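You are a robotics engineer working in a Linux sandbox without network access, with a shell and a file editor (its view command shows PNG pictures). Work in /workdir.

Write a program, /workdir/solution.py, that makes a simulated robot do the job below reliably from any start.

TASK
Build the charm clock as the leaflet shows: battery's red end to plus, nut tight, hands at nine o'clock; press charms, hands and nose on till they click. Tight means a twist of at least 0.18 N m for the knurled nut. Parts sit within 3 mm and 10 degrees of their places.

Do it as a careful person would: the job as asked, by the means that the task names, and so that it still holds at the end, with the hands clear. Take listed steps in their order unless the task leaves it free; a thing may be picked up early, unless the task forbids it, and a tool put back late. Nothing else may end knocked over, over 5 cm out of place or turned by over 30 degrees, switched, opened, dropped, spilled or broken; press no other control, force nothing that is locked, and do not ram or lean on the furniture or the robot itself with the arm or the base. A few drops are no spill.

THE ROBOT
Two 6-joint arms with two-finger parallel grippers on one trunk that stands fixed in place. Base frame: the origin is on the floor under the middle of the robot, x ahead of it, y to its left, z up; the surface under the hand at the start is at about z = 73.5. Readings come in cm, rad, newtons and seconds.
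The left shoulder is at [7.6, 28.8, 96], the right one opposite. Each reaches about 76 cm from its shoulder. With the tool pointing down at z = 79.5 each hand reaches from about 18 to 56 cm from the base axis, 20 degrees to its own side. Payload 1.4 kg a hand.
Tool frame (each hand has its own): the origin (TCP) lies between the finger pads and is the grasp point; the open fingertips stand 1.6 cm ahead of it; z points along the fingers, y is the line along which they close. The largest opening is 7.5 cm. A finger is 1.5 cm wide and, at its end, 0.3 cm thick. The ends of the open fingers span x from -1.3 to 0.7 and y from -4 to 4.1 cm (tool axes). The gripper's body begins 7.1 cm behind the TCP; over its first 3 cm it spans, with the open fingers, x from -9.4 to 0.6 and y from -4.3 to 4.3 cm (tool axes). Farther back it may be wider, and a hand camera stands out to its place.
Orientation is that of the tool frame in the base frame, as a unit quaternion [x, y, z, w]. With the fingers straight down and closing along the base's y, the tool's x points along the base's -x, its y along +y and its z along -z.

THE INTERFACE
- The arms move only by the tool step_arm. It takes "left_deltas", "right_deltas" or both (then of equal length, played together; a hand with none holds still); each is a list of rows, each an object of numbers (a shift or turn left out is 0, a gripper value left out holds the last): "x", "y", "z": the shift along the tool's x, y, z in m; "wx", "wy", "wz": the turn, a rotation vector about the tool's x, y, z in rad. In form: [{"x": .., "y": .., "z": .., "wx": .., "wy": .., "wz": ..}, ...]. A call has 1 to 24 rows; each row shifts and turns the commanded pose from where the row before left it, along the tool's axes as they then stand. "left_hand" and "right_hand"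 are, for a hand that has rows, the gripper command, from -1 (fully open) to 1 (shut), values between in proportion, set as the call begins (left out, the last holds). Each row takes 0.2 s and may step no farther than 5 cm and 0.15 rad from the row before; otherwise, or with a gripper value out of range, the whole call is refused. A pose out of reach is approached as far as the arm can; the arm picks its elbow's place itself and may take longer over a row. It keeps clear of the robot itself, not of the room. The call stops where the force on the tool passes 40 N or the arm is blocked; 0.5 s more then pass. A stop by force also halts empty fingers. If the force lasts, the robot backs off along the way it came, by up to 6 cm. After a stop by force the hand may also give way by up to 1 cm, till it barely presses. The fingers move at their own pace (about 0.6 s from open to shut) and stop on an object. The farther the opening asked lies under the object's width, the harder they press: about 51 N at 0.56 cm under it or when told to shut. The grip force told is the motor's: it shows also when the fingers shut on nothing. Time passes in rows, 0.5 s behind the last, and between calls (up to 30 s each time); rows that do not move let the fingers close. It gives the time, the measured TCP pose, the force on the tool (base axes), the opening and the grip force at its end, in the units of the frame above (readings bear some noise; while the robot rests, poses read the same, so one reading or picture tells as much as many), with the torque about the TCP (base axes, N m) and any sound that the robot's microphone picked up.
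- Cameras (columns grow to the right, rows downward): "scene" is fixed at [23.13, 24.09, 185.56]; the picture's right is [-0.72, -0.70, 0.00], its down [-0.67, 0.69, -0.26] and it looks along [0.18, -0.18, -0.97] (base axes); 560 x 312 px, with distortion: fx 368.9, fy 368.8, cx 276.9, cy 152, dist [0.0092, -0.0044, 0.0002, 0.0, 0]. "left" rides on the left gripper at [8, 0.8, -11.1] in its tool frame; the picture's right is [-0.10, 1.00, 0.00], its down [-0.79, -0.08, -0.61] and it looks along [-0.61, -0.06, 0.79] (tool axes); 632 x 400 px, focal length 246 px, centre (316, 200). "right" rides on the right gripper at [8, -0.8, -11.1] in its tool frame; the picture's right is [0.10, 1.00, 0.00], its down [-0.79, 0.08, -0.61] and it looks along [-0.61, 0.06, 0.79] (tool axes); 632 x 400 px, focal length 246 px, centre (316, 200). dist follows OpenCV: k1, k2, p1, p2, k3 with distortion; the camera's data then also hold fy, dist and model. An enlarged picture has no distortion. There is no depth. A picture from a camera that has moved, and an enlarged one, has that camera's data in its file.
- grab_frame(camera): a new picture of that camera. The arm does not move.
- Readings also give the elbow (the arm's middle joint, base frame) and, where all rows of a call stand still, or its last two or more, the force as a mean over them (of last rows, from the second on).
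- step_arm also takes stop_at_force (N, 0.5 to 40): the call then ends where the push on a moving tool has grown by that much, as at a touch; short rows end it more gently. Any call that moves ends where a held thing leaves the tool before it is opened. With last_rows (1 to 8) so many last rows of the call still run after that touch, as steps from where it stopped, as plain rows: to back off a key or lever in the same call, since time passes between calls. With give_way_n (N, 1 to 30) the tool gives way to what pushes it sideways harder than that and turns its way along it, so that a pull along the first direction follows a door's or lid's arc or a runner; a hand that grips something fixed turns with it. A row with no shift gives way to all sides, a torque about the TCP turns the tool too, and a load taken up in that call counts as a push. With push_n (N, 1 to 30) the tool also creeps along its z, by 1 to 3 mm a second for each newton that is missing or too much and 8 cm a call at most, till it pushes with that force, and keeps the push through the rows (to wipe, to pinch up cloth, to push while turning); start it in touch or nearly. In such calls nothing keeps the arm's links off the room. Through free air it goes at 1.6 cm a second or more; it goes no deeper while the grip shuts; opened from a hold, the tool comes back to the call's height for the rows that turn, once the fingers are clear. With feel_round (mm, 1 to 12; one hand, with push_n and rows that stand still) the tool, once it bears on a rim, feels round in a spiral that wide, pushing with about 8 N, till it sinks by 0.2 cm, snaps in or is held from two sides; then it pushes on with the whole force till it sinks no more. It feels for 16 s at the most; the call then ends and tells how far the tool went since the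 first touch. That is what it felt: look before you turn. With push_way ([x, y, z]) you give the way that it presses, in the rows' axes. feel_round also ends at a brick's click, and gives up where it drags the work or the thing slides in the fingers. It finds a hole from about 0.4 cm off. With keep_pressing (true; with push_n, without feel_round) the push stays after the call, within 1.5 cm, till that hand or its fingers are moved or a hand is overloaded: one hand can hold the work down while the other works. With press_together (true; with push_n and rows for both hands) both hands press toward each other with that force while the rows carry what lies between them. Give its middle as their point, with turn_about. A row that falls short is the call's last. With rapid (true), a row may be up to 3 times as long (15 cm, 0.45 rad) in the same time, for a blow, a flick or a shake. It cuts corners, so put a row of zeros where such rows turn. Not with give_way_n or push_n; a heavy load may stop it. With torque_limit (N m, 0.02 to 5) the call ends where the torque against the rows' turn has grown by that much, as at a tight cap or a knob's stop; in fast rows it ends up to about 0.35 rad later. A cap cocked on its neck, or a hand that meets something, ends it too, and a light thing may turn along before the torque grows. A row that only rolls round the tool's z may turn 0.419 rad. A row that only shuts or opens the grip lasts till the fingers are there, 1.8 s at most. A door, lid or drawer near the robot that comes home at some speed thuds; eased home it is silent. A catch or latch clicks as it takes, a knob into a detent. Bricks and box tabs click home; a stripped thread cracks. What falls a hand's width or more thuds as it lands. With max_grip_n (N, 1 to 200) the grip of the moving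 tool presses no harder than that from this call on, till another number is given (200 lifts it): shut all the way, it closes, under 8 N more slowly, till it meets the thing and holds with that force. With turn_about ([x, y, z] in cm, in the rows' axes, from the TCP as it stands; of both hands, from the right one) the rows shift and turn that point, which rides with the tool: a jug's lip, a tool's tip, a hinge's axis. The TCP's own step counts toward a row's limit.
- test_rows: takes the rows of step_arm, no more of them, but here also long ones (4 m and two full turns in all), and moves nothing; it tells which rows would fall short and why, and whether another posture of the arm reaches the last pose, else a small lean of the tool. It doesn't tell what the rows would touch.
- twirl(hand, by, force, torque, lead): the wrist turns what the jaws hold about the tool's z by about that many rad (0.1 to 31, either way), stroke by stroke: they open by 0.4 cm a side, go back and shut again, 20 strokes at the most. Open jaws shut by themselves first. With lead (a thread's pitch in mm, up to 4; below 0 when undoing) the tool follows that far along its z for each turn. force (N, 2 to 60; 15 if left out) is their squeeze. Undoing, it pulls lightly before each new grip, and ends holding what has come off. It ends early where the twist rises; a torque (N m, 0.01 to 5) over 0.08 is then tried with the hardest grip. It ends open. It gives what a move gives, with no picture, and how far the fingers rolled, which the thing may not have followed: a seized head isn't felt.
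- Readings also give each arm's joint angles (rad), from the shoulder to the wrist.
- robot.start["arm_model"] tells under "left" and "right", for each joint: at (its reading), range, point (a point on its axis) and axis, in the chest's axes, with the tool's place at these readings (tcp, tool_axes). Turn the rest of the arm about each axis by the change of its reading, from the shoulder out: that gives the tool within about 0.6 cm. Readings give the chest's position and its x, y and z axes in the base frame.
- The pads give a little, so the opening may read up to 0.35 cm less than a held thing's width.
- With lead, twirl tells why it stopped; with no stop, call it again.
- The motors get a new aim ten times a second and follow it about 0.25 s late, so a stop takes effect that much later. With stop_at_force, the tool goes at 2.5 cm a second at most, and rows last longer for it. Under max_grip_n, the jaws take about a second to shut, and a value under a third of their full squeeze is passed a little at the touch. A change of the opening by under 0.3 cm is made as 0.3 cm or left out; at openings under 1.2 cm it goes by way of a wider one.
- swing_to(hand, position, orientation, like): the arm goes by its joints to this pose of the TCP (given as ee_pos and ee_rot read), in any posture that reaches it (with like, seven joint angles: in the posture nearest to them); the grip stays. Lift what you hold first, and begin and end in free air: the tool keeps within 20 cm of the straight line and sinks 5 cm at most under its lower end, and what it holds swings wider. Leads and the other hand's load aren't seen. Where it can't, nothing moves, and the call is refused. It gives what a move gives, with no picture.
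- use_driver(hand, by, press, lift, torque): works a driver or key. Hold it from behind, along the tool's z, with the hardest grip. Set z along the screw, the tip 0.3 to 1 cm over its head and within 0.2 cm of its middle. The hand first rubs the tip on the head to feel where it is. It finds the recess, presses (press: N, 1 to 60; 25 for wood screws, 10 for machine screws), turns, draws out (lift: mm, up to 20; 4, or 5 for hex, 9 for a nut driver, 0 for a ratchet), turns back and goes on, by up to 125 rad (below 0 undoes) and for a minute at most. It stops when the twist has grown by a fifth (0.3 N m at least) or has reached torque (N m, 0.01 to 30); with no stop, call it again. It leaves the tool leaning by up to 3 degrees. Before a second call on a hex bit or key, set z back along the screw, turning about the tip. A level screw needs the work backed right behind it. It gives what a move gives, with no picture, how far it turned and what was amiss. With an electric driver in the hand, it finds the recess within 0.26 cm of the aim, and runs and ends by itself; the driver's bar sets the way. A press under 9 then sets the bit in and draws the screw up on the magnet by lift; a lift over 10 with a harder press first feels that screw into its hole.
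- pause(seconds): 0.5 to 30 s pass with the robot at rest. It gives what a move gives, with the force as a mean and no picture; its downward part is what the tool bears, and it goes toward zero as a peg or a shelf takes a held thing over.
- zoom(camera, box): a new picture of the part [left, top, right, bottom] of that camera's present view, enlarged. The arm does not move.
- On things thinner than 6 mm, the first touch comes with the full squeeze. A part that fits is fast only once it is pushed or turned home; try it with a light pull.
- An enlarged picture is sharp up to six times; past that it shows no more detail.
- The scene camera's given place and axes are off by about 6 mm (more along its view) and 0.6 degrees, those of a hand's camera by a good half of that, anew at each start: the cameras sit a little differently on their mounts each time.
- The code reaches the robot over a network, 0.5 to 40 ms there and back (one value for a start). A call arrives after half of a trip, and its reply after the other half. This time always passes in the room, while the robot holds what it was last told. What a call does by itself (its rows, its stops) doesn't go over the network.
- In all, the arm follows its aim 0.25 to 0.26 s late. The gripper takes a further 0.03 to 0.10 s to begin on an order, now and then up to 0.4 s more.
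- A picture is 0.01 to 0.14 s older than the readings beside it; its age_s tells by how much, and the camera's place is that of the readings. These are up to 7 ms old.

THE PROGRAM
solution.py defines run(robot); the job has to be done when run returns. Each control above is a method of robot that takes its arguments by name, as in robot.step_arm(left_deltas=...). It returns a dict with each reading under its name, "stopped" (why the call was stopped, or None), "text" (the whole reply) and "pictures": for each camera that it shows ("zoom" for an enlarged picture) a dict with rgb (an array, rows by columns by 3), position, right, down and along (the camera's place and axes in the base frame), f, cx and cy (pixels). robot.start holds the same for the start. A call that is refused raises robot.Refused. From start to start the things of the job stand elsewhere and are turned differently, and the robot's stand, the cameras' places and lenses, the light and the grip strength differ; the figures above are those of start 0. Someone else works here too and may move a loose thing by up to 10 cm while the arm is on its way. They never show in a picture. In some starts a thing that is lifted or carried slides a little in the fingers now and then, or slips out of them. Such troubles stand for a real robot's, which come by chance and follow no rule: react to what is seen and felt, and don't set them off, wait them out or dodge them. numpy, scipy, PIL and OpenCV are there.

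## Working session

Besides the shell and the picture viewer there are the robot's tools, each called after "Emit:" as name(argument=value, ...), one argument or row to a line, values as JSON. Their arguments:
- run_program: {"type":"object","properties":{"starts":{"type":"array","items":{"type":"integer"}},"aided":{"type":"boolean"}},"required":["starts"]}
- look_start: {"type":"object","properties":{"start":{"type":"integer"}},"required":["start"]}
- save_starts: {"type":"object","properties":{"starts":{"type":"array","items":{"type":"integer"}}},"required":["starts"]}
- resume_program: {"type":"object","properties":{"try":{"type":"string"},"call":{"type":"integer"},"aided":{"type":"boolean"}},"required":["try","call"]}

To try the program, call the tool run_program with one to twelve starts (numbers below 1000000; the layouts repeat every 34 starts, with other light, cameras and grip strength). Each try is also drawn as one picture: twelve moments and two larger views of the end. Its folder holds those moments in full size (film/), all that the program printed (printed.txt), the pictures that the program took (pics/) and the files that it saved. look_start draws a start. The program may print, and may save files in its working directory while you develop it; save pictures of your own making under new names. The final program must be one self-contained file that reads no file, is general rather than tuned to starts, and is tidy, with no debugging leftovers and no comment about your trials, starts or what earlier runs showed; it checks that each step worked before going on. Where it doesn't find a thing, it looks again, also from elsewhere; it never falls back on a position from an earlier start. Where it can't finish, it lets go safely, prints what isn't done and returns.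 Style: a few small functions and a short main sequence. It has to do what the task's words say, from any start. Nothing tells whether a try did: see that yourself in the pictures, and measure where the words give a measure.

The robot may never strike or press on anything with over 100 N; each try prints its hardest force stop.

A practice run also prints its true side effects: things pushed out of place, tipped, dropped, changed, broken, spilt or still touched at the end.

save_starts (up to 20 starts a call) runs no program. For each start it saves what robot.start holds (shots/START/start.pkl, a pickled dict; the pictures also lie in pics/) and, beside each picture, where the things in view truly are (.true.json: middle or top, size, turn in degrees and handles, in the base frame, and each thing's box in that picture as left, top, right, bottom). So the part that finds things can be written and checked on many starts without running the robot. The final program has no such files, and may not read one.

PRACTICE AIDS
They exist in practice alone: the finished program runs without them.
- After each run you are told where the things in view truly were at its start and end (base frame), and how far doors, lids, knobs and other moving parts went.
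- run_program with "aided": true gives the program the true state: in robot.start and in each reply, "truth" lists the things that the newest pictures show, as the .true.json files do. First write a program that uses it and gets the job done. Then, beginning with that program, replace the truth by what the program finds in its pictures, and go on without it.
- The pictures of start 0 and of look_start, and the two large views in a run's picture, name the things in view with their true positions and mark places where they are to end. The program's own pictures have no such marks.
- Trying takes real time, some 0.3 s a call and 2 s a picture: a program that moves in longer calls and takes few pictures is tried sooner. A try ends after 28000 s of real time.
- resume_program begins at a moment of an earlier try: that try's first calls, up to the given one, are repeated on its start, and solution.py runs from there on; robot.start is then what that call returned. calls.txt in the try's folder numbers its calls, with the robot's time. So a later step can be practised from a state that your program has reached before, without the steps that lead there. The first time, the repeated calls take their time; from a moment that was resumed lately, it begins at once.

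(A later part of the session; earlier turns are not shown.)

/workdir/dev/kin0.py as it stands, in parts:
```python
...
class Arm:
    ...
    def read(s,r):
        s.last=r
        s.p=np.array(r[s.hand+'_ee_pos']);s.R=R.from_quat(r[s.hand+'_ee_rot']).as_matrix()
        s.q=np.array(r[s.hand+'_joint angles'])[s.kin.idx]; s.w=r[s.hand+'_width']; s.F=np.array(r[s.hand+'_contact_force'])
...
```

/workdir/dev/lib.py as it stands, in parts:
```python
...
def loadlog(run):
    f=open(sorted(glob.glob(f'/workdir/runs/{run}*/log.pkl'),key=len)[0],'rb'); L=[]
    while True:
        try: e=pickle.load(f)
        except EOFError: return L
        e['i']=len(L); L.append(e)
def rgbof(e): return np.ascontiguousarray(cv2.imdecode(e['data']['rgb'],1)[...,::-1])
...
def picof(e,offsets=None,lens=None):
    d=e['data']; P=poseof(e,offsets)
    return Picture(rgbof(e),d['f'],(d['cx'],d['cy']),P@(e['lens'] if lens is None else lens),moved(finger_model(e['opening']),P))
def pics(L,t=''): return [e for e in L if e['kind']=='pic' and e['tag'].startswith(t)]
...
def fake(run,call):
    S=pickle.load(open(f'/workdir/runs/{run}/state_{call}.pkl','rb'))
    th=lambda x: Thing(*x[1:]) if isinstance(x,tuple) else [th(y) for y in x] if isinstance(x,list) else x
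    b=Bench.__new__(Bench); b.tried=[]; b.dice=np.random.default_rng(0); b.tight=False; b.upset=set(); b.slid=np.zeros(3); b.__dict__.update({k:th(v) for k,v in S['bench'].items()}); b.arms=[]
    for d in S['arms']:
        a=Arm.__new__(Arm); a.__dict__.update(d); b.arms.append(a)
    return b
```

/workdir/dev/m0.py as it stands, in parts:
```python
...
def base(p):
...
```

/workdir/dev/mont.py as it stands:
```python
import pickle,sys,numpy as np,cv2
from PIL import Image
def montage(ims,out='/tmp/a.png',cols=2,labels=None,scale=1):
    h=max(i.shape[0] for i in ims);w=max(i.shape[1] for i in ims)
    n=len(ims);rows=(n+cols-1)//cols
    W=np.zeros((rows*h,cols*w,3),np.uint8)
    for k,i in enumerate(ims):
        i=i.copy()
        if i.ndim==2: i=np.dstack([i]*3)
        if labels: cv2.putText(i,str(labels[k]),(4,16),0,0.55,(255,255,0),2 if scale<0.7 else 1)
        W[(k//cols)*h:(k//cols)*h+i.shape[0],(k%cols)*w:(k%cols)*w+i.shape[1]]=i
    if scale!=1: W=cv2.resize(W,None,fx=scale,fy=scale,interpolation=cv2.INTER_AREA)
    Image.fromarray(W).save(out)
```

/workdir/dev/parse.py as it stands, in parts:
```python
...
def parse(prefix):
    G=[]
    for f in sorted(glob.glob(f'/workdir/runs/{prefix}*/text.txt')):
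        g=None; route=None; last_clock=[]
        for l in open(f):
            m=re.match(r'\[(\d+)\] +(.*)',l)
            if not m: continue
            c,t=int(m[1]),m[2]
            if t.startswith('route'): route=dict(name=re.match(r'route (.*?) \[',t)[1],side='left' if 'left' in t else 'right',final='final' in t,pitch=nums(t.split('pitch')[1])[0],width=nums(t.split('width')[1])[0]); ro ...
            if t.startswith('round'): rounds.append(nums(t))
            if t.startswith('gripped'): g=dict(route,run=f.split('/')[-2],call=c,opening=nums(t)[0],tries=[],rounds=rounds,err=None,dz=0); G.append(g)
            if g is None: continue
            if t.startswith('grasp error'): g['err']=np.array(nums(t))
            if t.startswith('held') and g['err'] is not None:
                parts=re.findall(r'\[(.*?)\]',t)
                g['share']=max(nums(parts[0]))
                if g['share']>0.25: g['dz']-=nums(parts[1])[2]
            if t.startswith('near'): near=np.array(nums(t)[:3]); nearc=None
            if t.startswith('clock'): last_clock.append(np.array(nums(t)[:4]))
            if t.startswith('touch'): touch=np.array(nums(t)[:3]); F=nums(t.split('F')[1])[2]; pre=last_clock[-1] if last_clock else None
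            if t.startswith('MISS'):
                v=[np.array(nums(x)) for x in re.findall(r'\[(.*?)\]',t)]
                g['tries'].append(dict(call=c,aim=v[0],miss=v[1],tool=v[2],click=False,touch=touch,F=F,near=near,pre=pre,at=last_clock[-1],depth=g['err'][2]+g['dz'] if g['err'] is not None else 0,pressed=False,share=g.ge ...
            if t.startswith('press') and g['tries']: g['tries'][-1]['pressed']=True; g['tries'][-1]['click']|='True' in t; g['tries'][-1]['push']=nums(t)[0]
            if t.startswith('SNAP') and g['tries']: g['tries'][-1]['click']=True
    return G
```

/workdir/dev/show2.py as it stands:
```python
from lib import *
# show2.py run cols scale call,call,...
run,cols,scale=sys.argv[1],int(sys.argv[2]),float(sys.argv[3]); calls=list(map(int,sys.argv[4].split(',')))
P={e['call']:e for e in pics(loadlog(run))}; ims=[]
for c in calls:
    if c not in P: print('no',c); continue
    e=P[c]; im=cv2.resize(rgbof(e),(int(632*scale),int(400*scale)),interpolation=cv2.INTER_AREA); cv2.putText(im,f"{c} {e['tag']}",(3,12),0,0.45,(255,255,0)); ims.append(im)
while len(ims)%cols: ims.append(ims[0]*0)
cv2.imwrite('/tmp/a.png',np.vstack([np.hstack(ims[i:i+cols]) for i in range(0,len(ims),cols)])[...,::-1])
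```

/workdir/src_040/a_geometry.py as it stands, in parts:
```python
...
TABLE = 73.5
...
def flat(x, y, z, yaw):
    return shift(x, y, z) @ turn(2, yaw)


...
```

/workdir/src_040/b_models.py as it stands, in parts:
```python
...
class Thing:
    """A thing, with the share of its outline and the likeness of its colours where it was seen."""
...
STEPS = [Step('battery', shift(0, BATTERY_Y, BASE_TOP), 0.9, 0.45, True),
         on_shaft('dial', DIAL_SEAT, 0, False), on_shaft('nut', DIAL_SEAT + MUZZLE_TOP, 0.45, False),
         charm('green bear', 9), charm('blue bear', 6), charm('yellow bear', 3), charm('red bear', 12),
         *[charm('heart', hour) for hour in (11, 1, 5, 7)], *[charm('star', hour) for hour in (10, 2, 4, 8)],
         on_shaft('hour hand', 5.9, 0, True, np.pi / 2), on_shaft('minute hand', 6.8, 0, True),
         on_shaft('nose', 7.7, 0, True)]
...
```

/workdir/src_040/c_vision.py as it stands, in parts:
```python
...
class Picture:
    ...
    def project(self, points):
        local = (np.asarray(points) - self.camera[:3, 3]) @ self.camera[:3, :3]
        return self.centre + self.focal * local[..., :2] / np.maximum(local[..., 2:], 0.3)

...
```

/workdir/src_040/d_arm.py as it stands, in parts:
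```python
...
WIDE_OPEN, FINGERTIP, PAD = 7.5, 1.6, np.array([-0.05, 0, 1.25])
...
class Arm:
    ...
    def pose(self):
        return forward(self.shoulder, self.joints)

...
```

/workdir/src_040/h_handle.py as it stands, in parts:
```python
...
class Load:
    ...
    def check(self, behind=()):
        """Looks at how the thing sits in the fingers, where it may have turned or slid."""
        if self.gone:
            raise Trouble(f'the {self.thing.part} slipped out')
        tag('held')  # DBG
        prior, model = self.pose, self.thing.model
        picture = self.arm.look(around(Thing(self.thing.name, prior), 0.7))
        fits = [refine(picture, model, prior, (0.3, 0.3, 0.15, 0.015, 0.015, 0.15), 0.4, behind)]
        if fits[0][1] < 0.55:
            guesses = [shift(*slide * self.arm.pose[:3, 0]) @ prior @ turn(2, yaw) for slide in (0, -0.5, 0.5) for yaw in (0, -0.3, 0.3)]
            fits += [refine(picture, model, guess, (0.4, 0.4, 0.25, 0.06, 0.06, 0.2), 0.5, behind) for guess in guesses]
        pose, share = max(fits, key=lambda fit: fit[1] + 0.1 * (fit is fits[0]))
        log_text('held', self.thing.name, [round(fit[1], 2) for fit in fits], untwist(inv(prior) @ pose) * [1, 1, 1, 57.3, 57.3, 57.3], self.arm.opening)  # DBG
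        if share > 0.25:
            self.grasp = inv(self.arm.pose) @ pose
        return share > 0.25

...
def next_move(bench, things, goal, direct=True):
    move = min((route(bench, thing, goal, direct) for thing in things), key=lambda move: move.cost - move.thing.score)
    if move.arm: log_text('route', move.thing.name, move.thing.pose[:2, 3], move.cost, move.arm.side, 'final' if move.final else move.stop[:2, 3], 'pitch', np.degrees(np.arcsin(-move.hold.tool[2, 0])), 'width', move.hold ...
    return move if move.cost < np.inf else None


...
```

View /workdir/runs/040_start78/film.png

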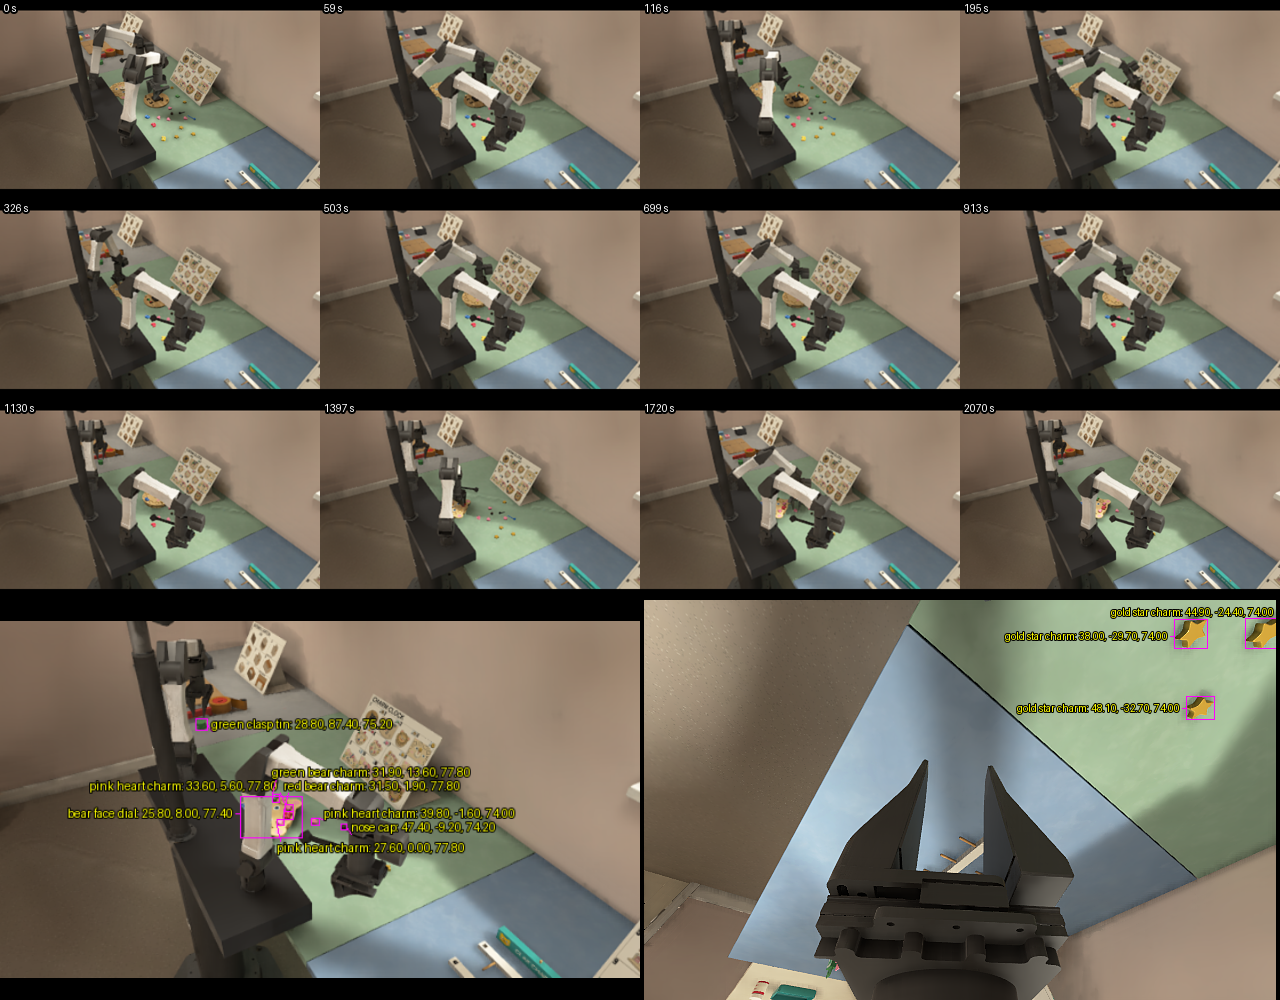

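```bash
cd /workdir/dev; cat > s3.py <<'EOF'
exec(open('/workdir/dev/lib.py').read())
L=loadlog(sys.argv[1]); lo,hi=map(int,sys.argv[2].split(',')); words=sys.argv[3].split(',')
for e in L:
    if lo<=e['call']<=hi:
        T=[(t['name'][:9],t['centre'],t['foot_top_z'],t['yaw'],t['tilt']) for t in e['truth'] or [] if any(w in t['name'] for w in words)]
        if e['kind']=='step':
            r=e['reply']; s=e['side']; print(e['call'],r['time'],(e['pose']@np.r_[PAD,1])[:3],r[s+'_contact_force'],r[s+'_wrist_torque'],r[s+'_width'],r.get('heard'),r['stopped'] or '')
        else: print(e['call'],e['tag'],T)
EOF
python s3.py 040_start78 658,704 dial,red | cut -c1-220; python show2.py 040_start78 4 0.6 657,663,670,672,677,682,697,702
```

```text
658 1244.3 [54.58  9.99 78.88] [0.2, 0.2, 0.9] [0.03, 0.01, -0.01] 3.1 None 
659 1246.1 [54.46 10.01 78.46] [-1.9, 1.2, 2.0] [-0.01, 0.03, -0.01] 3.1 None 
660 1247.8 [54.46  9.98 78.44] [-2.4, 0.7, 3.8] [-0.04, 0.03, 0.0] 3.1 None 
661 1249.5 [54.44 10.   78.42] [-0.4, 0.3, 6.8] [-0.08, 0.08, -0.03] 3.1 None 
662 1250.9 [54.42 10.04 78.37] [-1.2, 0.6, 8.8] [-0.05, 0.05, 0.0] 3.1 None 
663 clock [('bear face', [46.2, 9.8, 77.4], [76.6, 78.3], -89.0, 0), ('red bear ', [54.3, 10.0, 78.0], [77.4, 78.6], -88.0, 2)]
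664 1252.5 [54.37 10.02 78.33] [-2.3, 1.8, 13.3] [-0.08, 0.06, 0.01] 3.1 None 
665 1254.5 [54.29 10.06 78.12] [-0.4, 0.6, 21.6] [-0.1, 0.07, -0.03] 3.1 None 
666 1256.2 [54.08 10.14 77.87] [-1.0, 1.5, 26.3] [-0.04, 0.02, -0.03] 3.1 None 
667 1259.7 [54.68  9.93 78.13] [-2.2, 1.7, 5.3] [-0.19, -0.21, -0.03] 3.1 snap 
668 1261.8 [54.21 10.06 80.46] [-0.8, -0.2, -5.0] [0.0, -0.31, 0.09] 3.1 None 
669 1263.2 [54.33 10.11 79.88] [2.1, -1.1, -4.0] [-0.02, 0.0, 0.03] 3.1 None 
670 clock [('bear face', [45.9, 9.9, 78.3], [76.4, 80.2], -89.0, 5), ('red bear ', [54.2, 10.1, 79.3], [78.7, 80.0], -88.0, 5)]
671 1264.6 [54.33 10.12 79.88] [1.6, -1.4, -2.4] [0.02, 0.01, 0.05] 3.1 None 
672 clock [('bear face', [45.9, 9.9, 78.3], [76.4, 80.2], -89.0, 5), ('red bear ', [54.2, 10.1, 79.3], [78.7, 80.0], -88.0, 5)]
673 1266.0 [54.33 10.13 79.89] [2.1, -1.0, -3.9] [0.03, 0.03, 0.01] 3.1 None 
674 1267.2 [54.31 10.14 79.86] [0.4, -0.2, -1.8] [-0.03, 0.24, 0.0] 3.1 None 
675 1270.3 [53.9  10.24 82.64] [-1.2, 0.7, -6.0] [-0.04, -0.32, -0.01] 3.13 None 
676 1275.1 [32.67  1.01 78.29] [1.8, -0.4, 0.6] [0.04, -0.1, -0.14] 3.1 None 
677 held [('bear face', [27.1, 7.0, 77.4], [76.6, 78.3], -137.0, 0), ('red bear ', [32.8, 1.0, 77.8], [77.2, 78.3], -136.0, 0)]
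678 1279.3 [32.57  1.03 78.08] [1.5, 5.5, 20.5] [-0.29, 0.46, -0.54] 3.13 None 
679 1280.4 [32.62  1.05 78.11] [0.9, 5.5, 17.3] [-0.28, 0.51, -0.55] 3.13 None 
680 1283.5 [30.08  3.2  81.33] [0.5, 0.4, -0.1] [0.02, -0.03, 0.02] 3.13 pop 
681 1287.5 [30.16  1.12 78.41] [-3.9, 5.5, 19.3] [0.07, -0.09, -0.02] 3.13 None 
682 held [('bear face', [25.7, 8.1, 77.4], [76.6, 78.3], -137.0, 0), ('red bear ', [30.2, 1.1, 78.0], [77.5, 78.6], -179.0, 0)]
683 1290.3 [30.14  1.12 78.42] [-0.1, 0.0, 1.6] [-0.05, 0.0, -0.01] 3.13 None stopped in row 11 (left hand): the force on the tool passed its limit at 45 N (the readings are from after the stop); the commanded pose is no
684 1291.4 [30.17  1.1  78.44] [-0.9, 0.0, 2.0] [0.01, 0.01, 0.02] 3.13 None 
685 1294.5 [30.03  1.28 84.46] [0.2, 0.4, -0.5] [-0.03, 0.0, 0.0] 3.13 None 
686 1297.3 [30.46  1.78 78.33] [-4.0, 4.9, 18.3] [0.01, 0.17, -0.08] 3.13 None 
687 held [('bear face', [25.7, 8.1, 77.4], [76.6, 78.3], -137.0, 0), ('red bear ', [30.5, 1.8, 78.0], [77.5, 78.6], -178.0, 0)]
688 1299.3 [30.42  1.82 78.35] [-0.2, 0.5, 1.5] [-0.01, 0.0, -0.03] 3.13 None stopped in row 7 (left hand): the force on the tool passed its limit at 42 N (the readings are from after the stop); the commanded pose is now
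689 1300.5 [30.44  1.79 78.38] [-0.1, 1.2, 1.7] [-0.05, -0.03, 0.01] 3.13 None 
690 1303.6 [30.26  1.91 84.52] [0.0, 0.4, -0.6] [-0.03, -0.02, -0.02] 3.13 None 
691 1306.4 [30.42  1.87 78.22] [-3.3, 4.4, 17.1] [0.01, 0.12, -0.03] 3.13 None 
692 held [('bear face', [25.7, 8.1, 77.4], [76.6, 78.3], -137.0, 0), ('red bear ', [30.5, 1.8, 78.0], [77.5, 78.6], -178.0, 0)]
693 1308.5 [30.41  1.85 78.28] [0.1, -0.3, 1.2] [-0.01, 0.03, 0.01] 3.13 None stopped in row 7 (left hand): the force on the tool passed its limit at 44 N (the readings are from after the stop); the commanded pose is now
694 1309.6 [30.43  1.84 78.31] [-0.1, 1.0, 3.3] [-0.04, 0.05, -0.04] 3.13 None 
695 1312.7 [30.2   1.97 84.66] [0.4, -0.4, -0.5] [-0.03, 0.01, -0.01] 3.13 None 
696 1315.6 [30.16  1.64 78.14] [-3.6, 5.2, 20.0] [-0.02, 0.18, -0.13] 3.13 None 
697 held [('bear face', [25.7, 8.1, 77.4], [76.6, 78.3], -137.0, 0), ('red bear ', [30.2, 1.6, 78.0], [77.5, 78.6], -178.0, 0)]
698 1318.0 [30.1   1.63 78.18] [-0.5, 0.8, 1.2] [-0.01, -0.03, -0.02] 3.13 None stopped in row 9 (left hand): the force on the tool passed its limit at 44 N (the readings are from after the stop); the commanded pose is n
699 1319.1 [30.12  1.61 78.2 ] [-1.6, 0.4, 2.5] [-0.03, 0.01, -0.03] 3.13 None 
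700 1322.3 [29.92  1.87 84.31] [0.4, 0.2, -1.0] [0.01, 0.01, 0.01] 3.13 None 
701 1326.1 [ 32.41 -15.78  76.78] [-0.2, -0.5, 0.2] [0.02, 0.04, -0.06] 3.13 None 
702 held [('bear face', [25.8, 8.1, 77.4], [76.6, 78.3], -137.0, 0), ('red bear ', [32.4, -15.8, 76.6], [76.0, 77.2], -166.0, 0)]
703 1328.5 [ 32.37 -16.19  74.26] [-0.7, 2.2, 2.5] [-0.01, 0.04, 0.0] 3.13 None 
704 1329.7 [ 32.52 -16.45  74.39] [-0.3, 0.6, 0.4] [0.04, 0.07, -0.02] 3.13 None 
```

View /tmp/a.png

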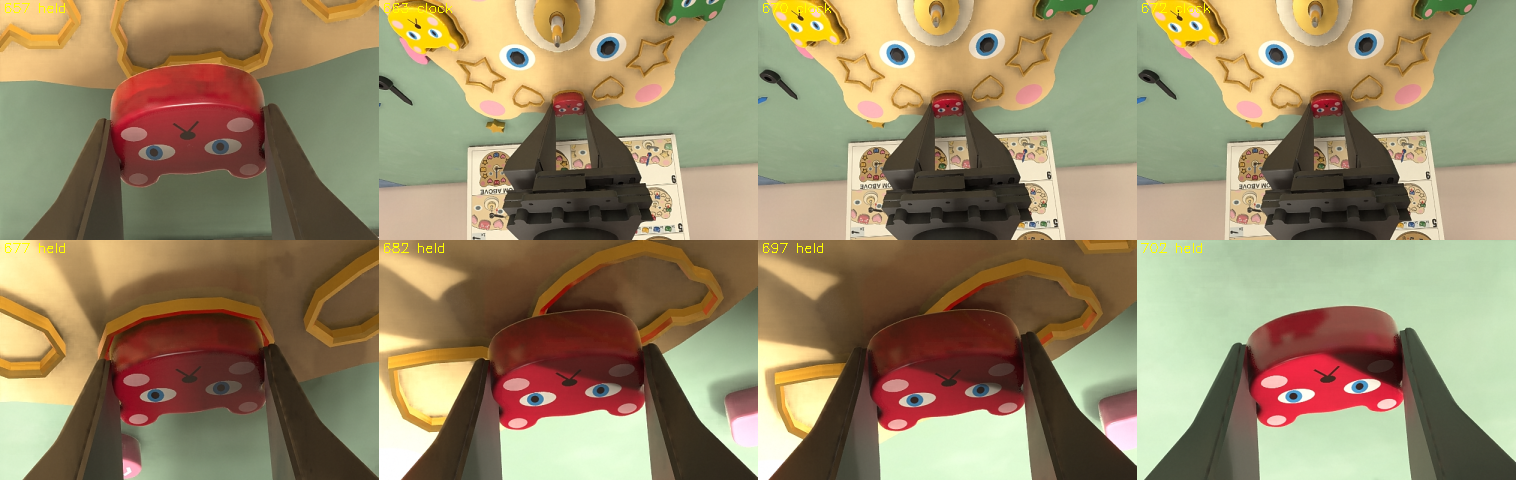

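```bash
cd /workdir/dev; python s3.py 040_start71 108,135 battery | cut -c1-200 | head -30; cat > s4.py <<'EOF'
exec(open('/workdir/dev/lib.py').read())
run=sys.argv[1]; P=np.array([float(x) for x in sys.argv[2].split(',')]); lo,hi=map(int,sys.argv[3].split(','))
ims=[]
for e in pics(loadlog(run)):
    if lo<=e['call']<=hi:
        pic=picof(e); u=pic.project(P)
        if (u>5).all() and (u<pic.size-5).all():
            im=rgbof(e); cv2.circle(im,tuple(map(int,u)),25,(255,0,0),1); im=cv2.resize(im,(316,200),interpolation=cv2.INTER_AREA); cv2.putText(im,f"{e['call']} {e['tag']} {e['side']}",(3,12),0,0.45,(255,255,0)); ims.append(im)
print(len(ims)); ims=ims[:16]; ims+=[np.zeros((200,316,3),np.uint8)]*(-len(ims)%4 if ims else 4)
cv2.imwrite('/tmp/a.png',np.vstack([np.hstack(ims[i:i+4]) for i in range(0,len(ims),4)])[...,::-1])
EOF
python s4.py 040_start71 15.6,14.6,74.2 112,330
```

```text
108 214.7 [51.79 27.72 73.95] [1.9, -0.7, 1.4] [0.04, 0.03, -0.02] 1.29 None 
109 held [('clock bat', [51.9, 27.7, 74.2], [73.5, 74.9], 0.0, 2)]
110 217.0 [51.48 27.7  77.38] [-0.3, 1.2, -0.2] [0.01, 0.03, -0.01] 1.29 None 
111 221.7 [40.5  10.16 78.46] [0.7, 0.1, 0.5] [0.01, 0.01, 0.02] 0.0 None stopped in row 21 (left hand): the held thing left the tool; the commanded pose is now the measured one
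112 222.8 [40.52 10.14 78.46] [-0.5, 0.3, 0.0] [0.0, -0.03, -0.03] 0.0 None 
113 226.0 [40.35 10.23 84.59] [-0.5, -0.3, -1.2] [-0.03, 0.01, -0.01] 0.0 None 
114 held [('clock bat', [15.6, 14.6, 74.2], [73.3, 75.1], -100.0, 158)]
115 229.7 [36.75 12.66 88.2 ] [0.9, -1.1, 0.5] [0.0, 0.0, 0.0] 7.47 None 
116 around [('clock bat', [15.6, 14.6, 74.2], [73.3, 75.1], -100.0, 158)]
117 234.4 [34.78  3.25 86.26] [-0.7, 0.9, -0.9] [-0.02, 0.02, 0.03] 7.47 None 
118 around [('clock bat', [15.6, 14.6, 74.2], [73.3, 75.1], -100.0, 158)]
119 239.0 [41.82 12.49 87.95] [0.6, -0.6, 0.1] [0.02, -0.02, 0.02] 7.47 None 
120 clock [('clock bat', [15.6, 14.6, 74.2], [73.3, 75.1], -100.0, 158)]
121 onclock [('clock bat', [15.6, 14.6, 74.2], [73.3, 75.1], -100.0, 158)]
122 244.2 [49.7  17.49 86.25] [-2.1, -0.4, 0.2] [0.02, 0.01, 0.02] 7.47 None 
123 clock [('clock bat', [15.6, 14.6, 74.2], [73.3, 75.1], -100.0, 158)]
124 onclock [('clock bat', [15.6, 14.6, 74.2], [73.3, 75.1], -100.0, 158)]
125 250.9 [44.71 14.13 88.64] [-3.3, 0.5, -0.8] [0.01, -0.05, 0.0] 7.47 None 
126 253.0 [46.34 12.19 88.57] [-2.5, 0.3, -0.6] [0.0, -0.03, 0.03] 7.47 None 
127 clock [('clock bat', [15.6, 14.6, 74.2], [73.3, 75.1], -100.0, 158)]
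128 onclock [('clock bat', [15.6, 14.6, 74.2], [73.3, 75.1], -100.0, 158)]
129 258.4 [41.86 12.46 87.91] [1.7, -0.9, 1.2] [0.0, 0.04, -0.03] 7.47 None 
130 clock [('clock bat', [15.6, 14.6, 74.2], [73.3, 75.1], -100.0, 158)]
131 262.6 [19.88 52.19 96.57] [0.8, 0.4, -0.2] [0.04, -0.01, 0.0] 7.47 None 
132 266.5 [ 42.4  -18.6   94.97] [-1.8, -0.9, -0.6] [-0.01, 0.02, 0.03] 7.5 None 
133 tile [('clock bat', [15.6, 14.6, 74.2], [73.3, 75.1], -100.0, 158)]
134 tile [('clock bat', [15.6, 14.6, 74.2], [73.3, 75.1], -100.0, 158)]
135 tile [('clock bat', [15.6, 14.6, 74.2], [73.3, 75.1], -100.0, 158)]
11
```

View /workdir/runs/040_start71/film.png

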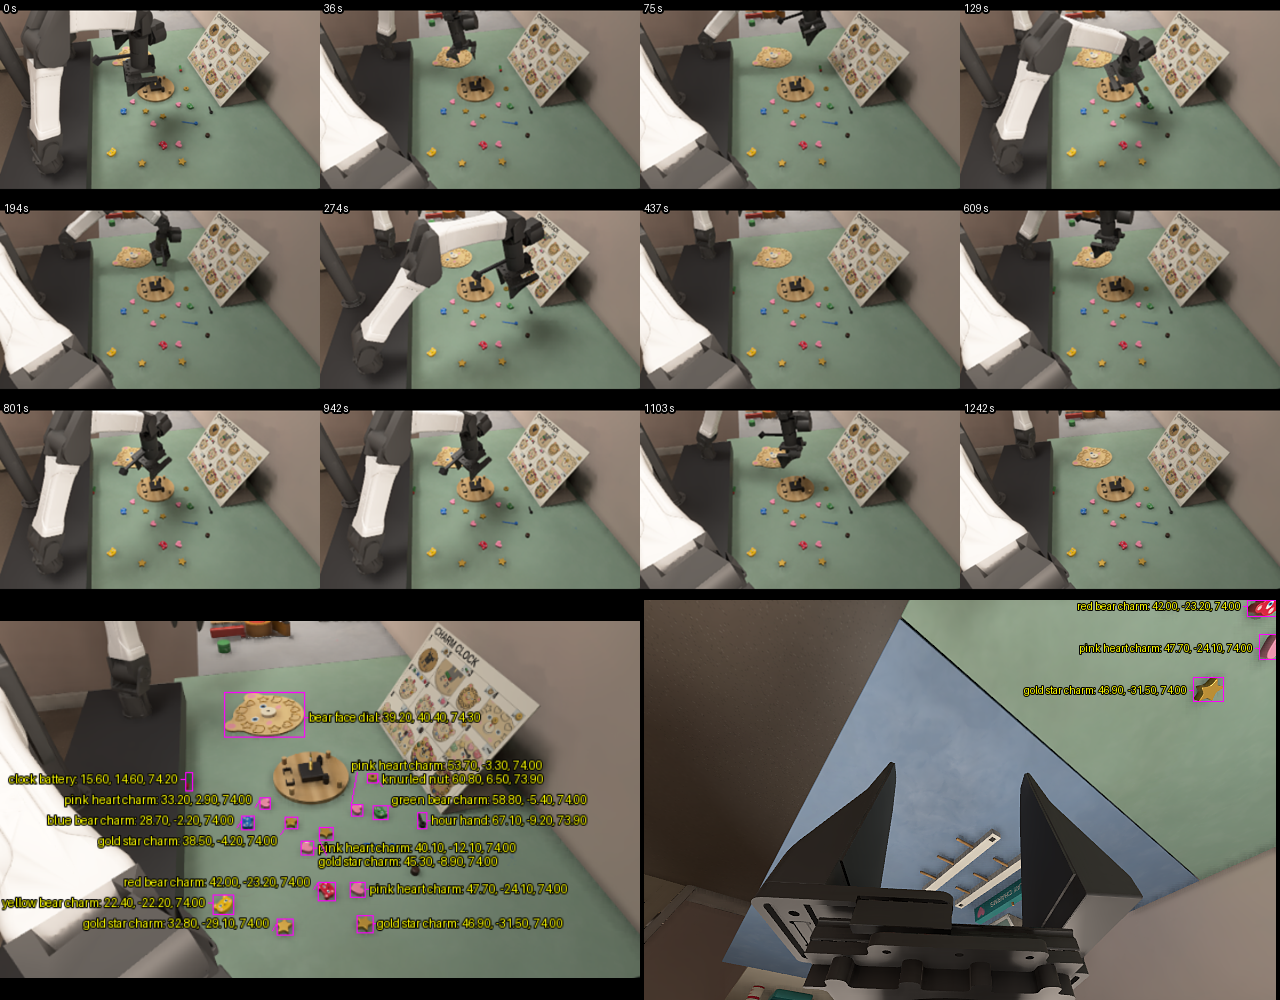

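View /tmp/a.png

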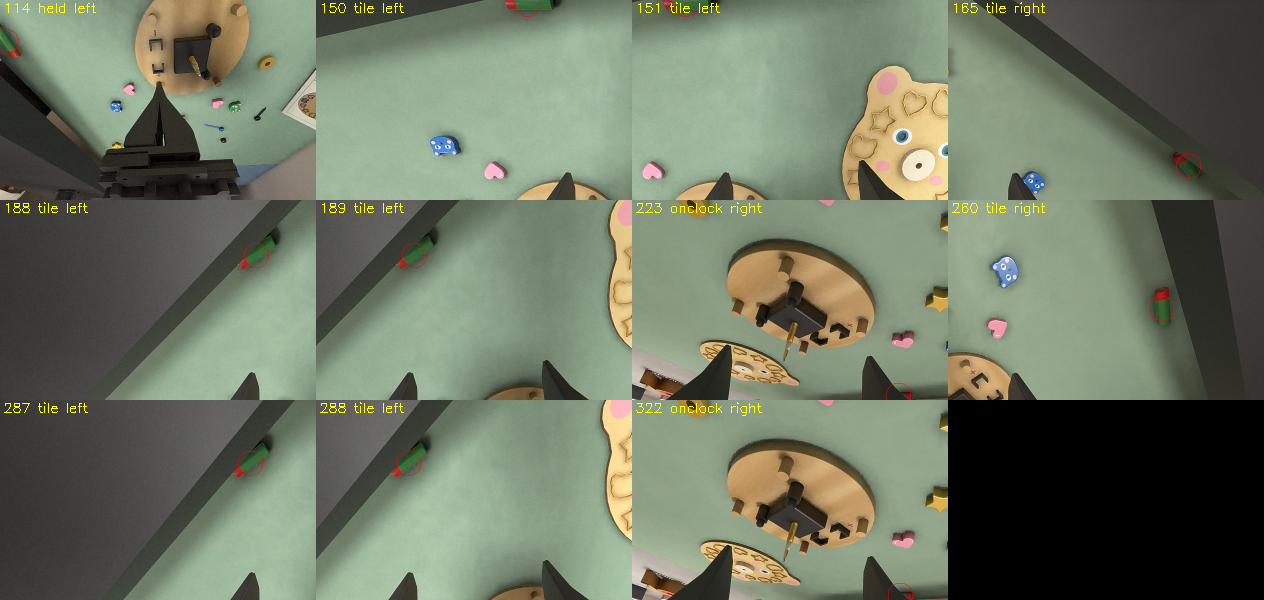

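```bash
cd /workdir/dev; cat > s5.py <<'EOF'
exec(open('/workdir/dev/lib.py').read())
P={e['call']:e for e in pics(loadlog('040_start71'))}; ims=[]
for c in (114,165,188,260):
    pic=picof(P[c]); im=np.clip(255*(pic.rgb/255.)**0.55,0,255).astype(np.uint8).copy()
    for (x,z),col in {(16.1,86.8):(255,0,0),(16.1,82):(255,255,0),(16.1,78):(0,255,255),(16.1,73.5):(255,0,255),(13,73.5):(0,0,255)}.items():
        Q=np.array([[x,y,z] for y in np.arange(-30,45,1.0)]); Q=Q[(Q-pic.camera[:3,3])@pic.camera[:3,2]>1]
        for u in pic.project(Q): cv2.circle(im,tuple(map(int,np.clip(u,-1e4,1e4))),1,col,-1)
    ims.append(im); print(c,pic.camera[:3,3])
cv2.imwrite('/tmp/a.png',np.vstack([np.hstack(ims[:2]),np.hstack(ims[2:])])[...,::-1])
b=fake('040_start71',82); b.loose=[t for t in b.loose if t.name!='battery']
for xy,yaw in (((15.6,14.6),-100),((15.6,0),-90),((14.5,10),-90),((15.6,14.6),-30),((16,-10),-100),((15.6,22),-80)):
    t=Thing('battery',flat(*xy,TABLE,np.radians(yaw)),1); m=next_move(b,[t],b.base.pose@STEPS[0].place); print(xy,yaw,m and m.cost)
EOF
python s5.py
```

```text
114 [40.84 19.03 95.75]
165 [ 22.73 -19.44 108.43]
188 [ 22.6   18.79 108.29]
260 [ 29.48 -11.2  107.08]
(15.6, 14.6) -100 None
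(15.6, 0) -90 None
(14.5, 10) -90 None
(15.6, 14.6) -30 None
(16, -10) -100 None
(15.6, 22) -80 None
```

View /tmp/a.png

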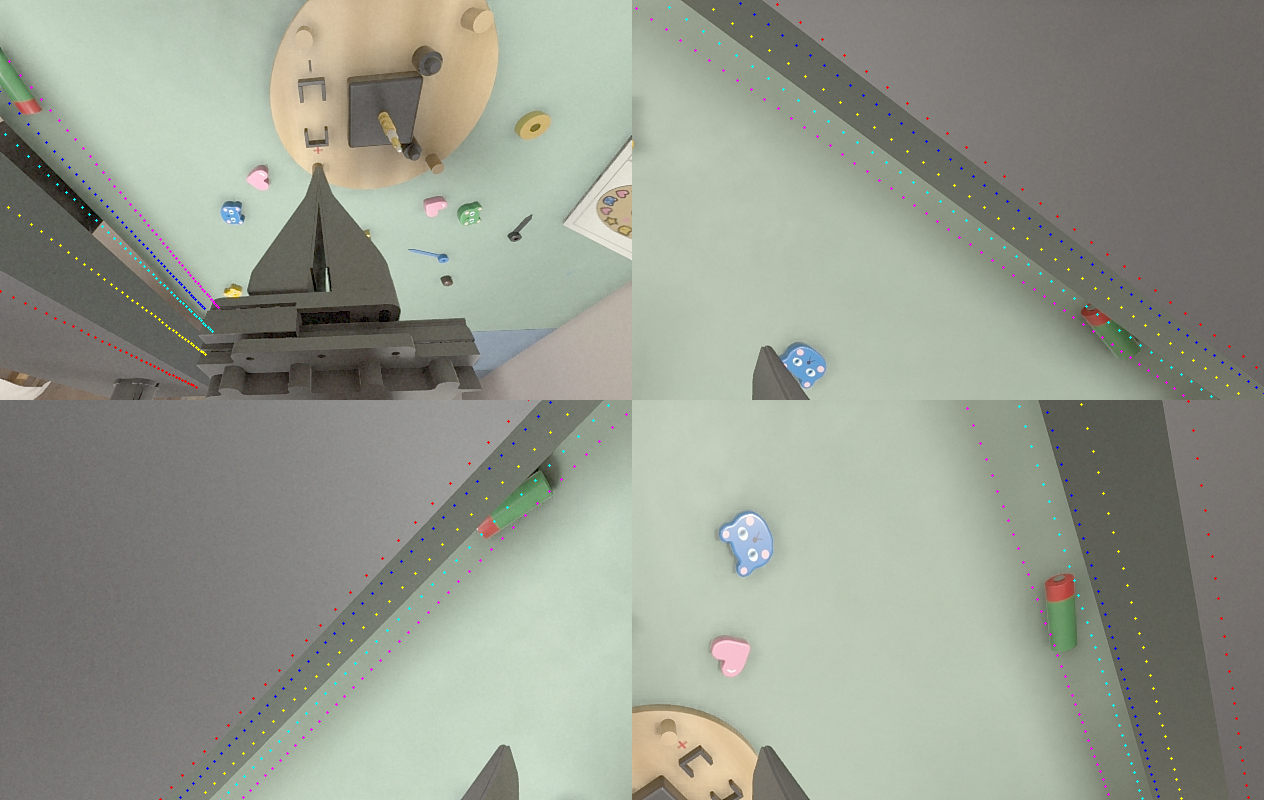

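```bash
cd /workdir/dev; cat > s6.py <<'EOF'
exec(open('/workdir/dev/lib.py').read())
n=0
for f in sorted(glob.glob('/workdir/runs/0[234]*_start*/text.txt')):
    lines=open(f).read().split('\n'); run=f.split('/')[-2]; name=None
    n+=any('STEP 0 ' in l for l in lines)
    ev=[]
    for i,l in enumerate(lines):
        m=re.search(r'route (.*?) \[',l)
        if m: name=m[1]
        if 'held thing left' in l or 'slipped out' in l: ev.append((int(l[1:l.index(']')]),name))
    if not ev: continue
    L=loadlog(run)
    for c,name in ev:
        e=[e for e in L if e['call']<=c and e['kind']=='step'][-1]; P=(e['pose']@np.r_[PAD,1])[:3]
        nxt=[re.search(r'route (.*?) \[(.*?)\]',l) for l in lines if l.startswith('[') and 'route' in l and int(l[1:l.index(']')])>c][:1]
        print(run,c,name,P.round(),'->',nxt and nxt[0].groups())
print(n)
EOF
python s6.py | head -70
```

```text
024_start2 354 None [48.  4. 79.] -> []
024_start2 355 None [48.  4. 79.] -> []
028_start0 137 dial [51. 30. 86.] -> ('dial', '50.2  30.96')
028_start0 137 dial [51. 30. 86.] -> ('dial', '50.2  30.96')
028_start1 119 battery [45. 10. 77.] -> []
028_start1 119 battery [45. 10. 77.] -> []
031_start10 109 battery [52. 32. 76.] -> ('battery', '51.12 31.64')
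031_start10 109 battery [52. 32. 76.] -> ('battery', '51.12 31.64')
031_start12 142 dial [34. 38. 85.] -> ('dial', '34.06 38.01')
031_start12 142 dial [34. 38. 85.] -> ('dial', '34.06 38.01')
031_start12 795 star [ 36. -20.  75.] -> ('star', ' 35.89 -19.84')
031_start5 672 heart [ 46. -13.  75.] -> ('heart', ' 45.42 -12.93')
031_start9 1221 star [ 35. -21.  75.] -> ('star', ' 34.96 -21.33')
031_start9 1327 star [ 53. -19.  74.] -> ('star', ' 53.46 -19.24')
032_start16 197 nut [20.  6. 78.] -> ('nut', '18.92  2.97')
032_start16 197 nut [20.  6. 78.] -> ('nut', '18.92  2.97')
032_start16 755 star [ 42. -13.  86.] -> ('star', ' 36.41 -26.25')
032_start16 755 star [ 42. -13.  86.] -> ('star', ' 36.41 -26.25')
032_start17 166 battery [46.  5. 78.] -> ('battery', '45.66  4.93')
032_start17 166 battery [46.  5. 78.] -> ('battery', '45.66  4.93')
036_start1 94 nose [66.  2. 75.] -> ('nose', '65.16  1.45')
036_start15 921 star [52. -5. 74.] -> ('star', '52.97 -4.8 ')
036_start17 684 heart [57. 10. 79.] -> ('heart', '57.88  9.28')
036_start17 690 heart [58. 10. 81.] -> ('heart', '57.88  9.28')
036_start17 997 heart [61. -9. 76.] -> ('heart', '60.2  -8.87')
036_start17 1383 minute hand [ 36. -12.  75.] -> ('minute hand', ' 36.05 -11.99')
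036_start7 151 dial [51. 48. 86.] -> ('dial', '49.94 49.38')
036_start9 263 dial [29. 21. 87.] -> []
037_start34 149 dial [50. 31. 79.] -> ('dial', '49.76 30.97')
037_start39 226 nut [32.  6. 78.] -> ('nut', '29.73  6.3 ')
037_start39 903 star [53. -9. 88.] -> ('star', ' 41.09 -35.26')
037_start9 1085 star [32.  6. 75.] -> ('star', '31.79  5.94')
040_start17 652 heart [ 45. -15.  75.] -> ('heart', ' 45.4  -14.76')
040_start71 111 battery [40. 10. 78.] -> []
040_start75 116 battery [36. 35. 85.] -> ('battery', '28.34 45.85')
040_start75 234 nut [46. 32. 78.] -> ('nut', '46.44 32.04')
040_start75 1234 minute hand [ 64. -18.  76.] -> ('minute hand', ' 66.82 -18.52')
040_start83 192 nut [66. 15. 77.] -> ('nut', '65.39 15.32')
70
```

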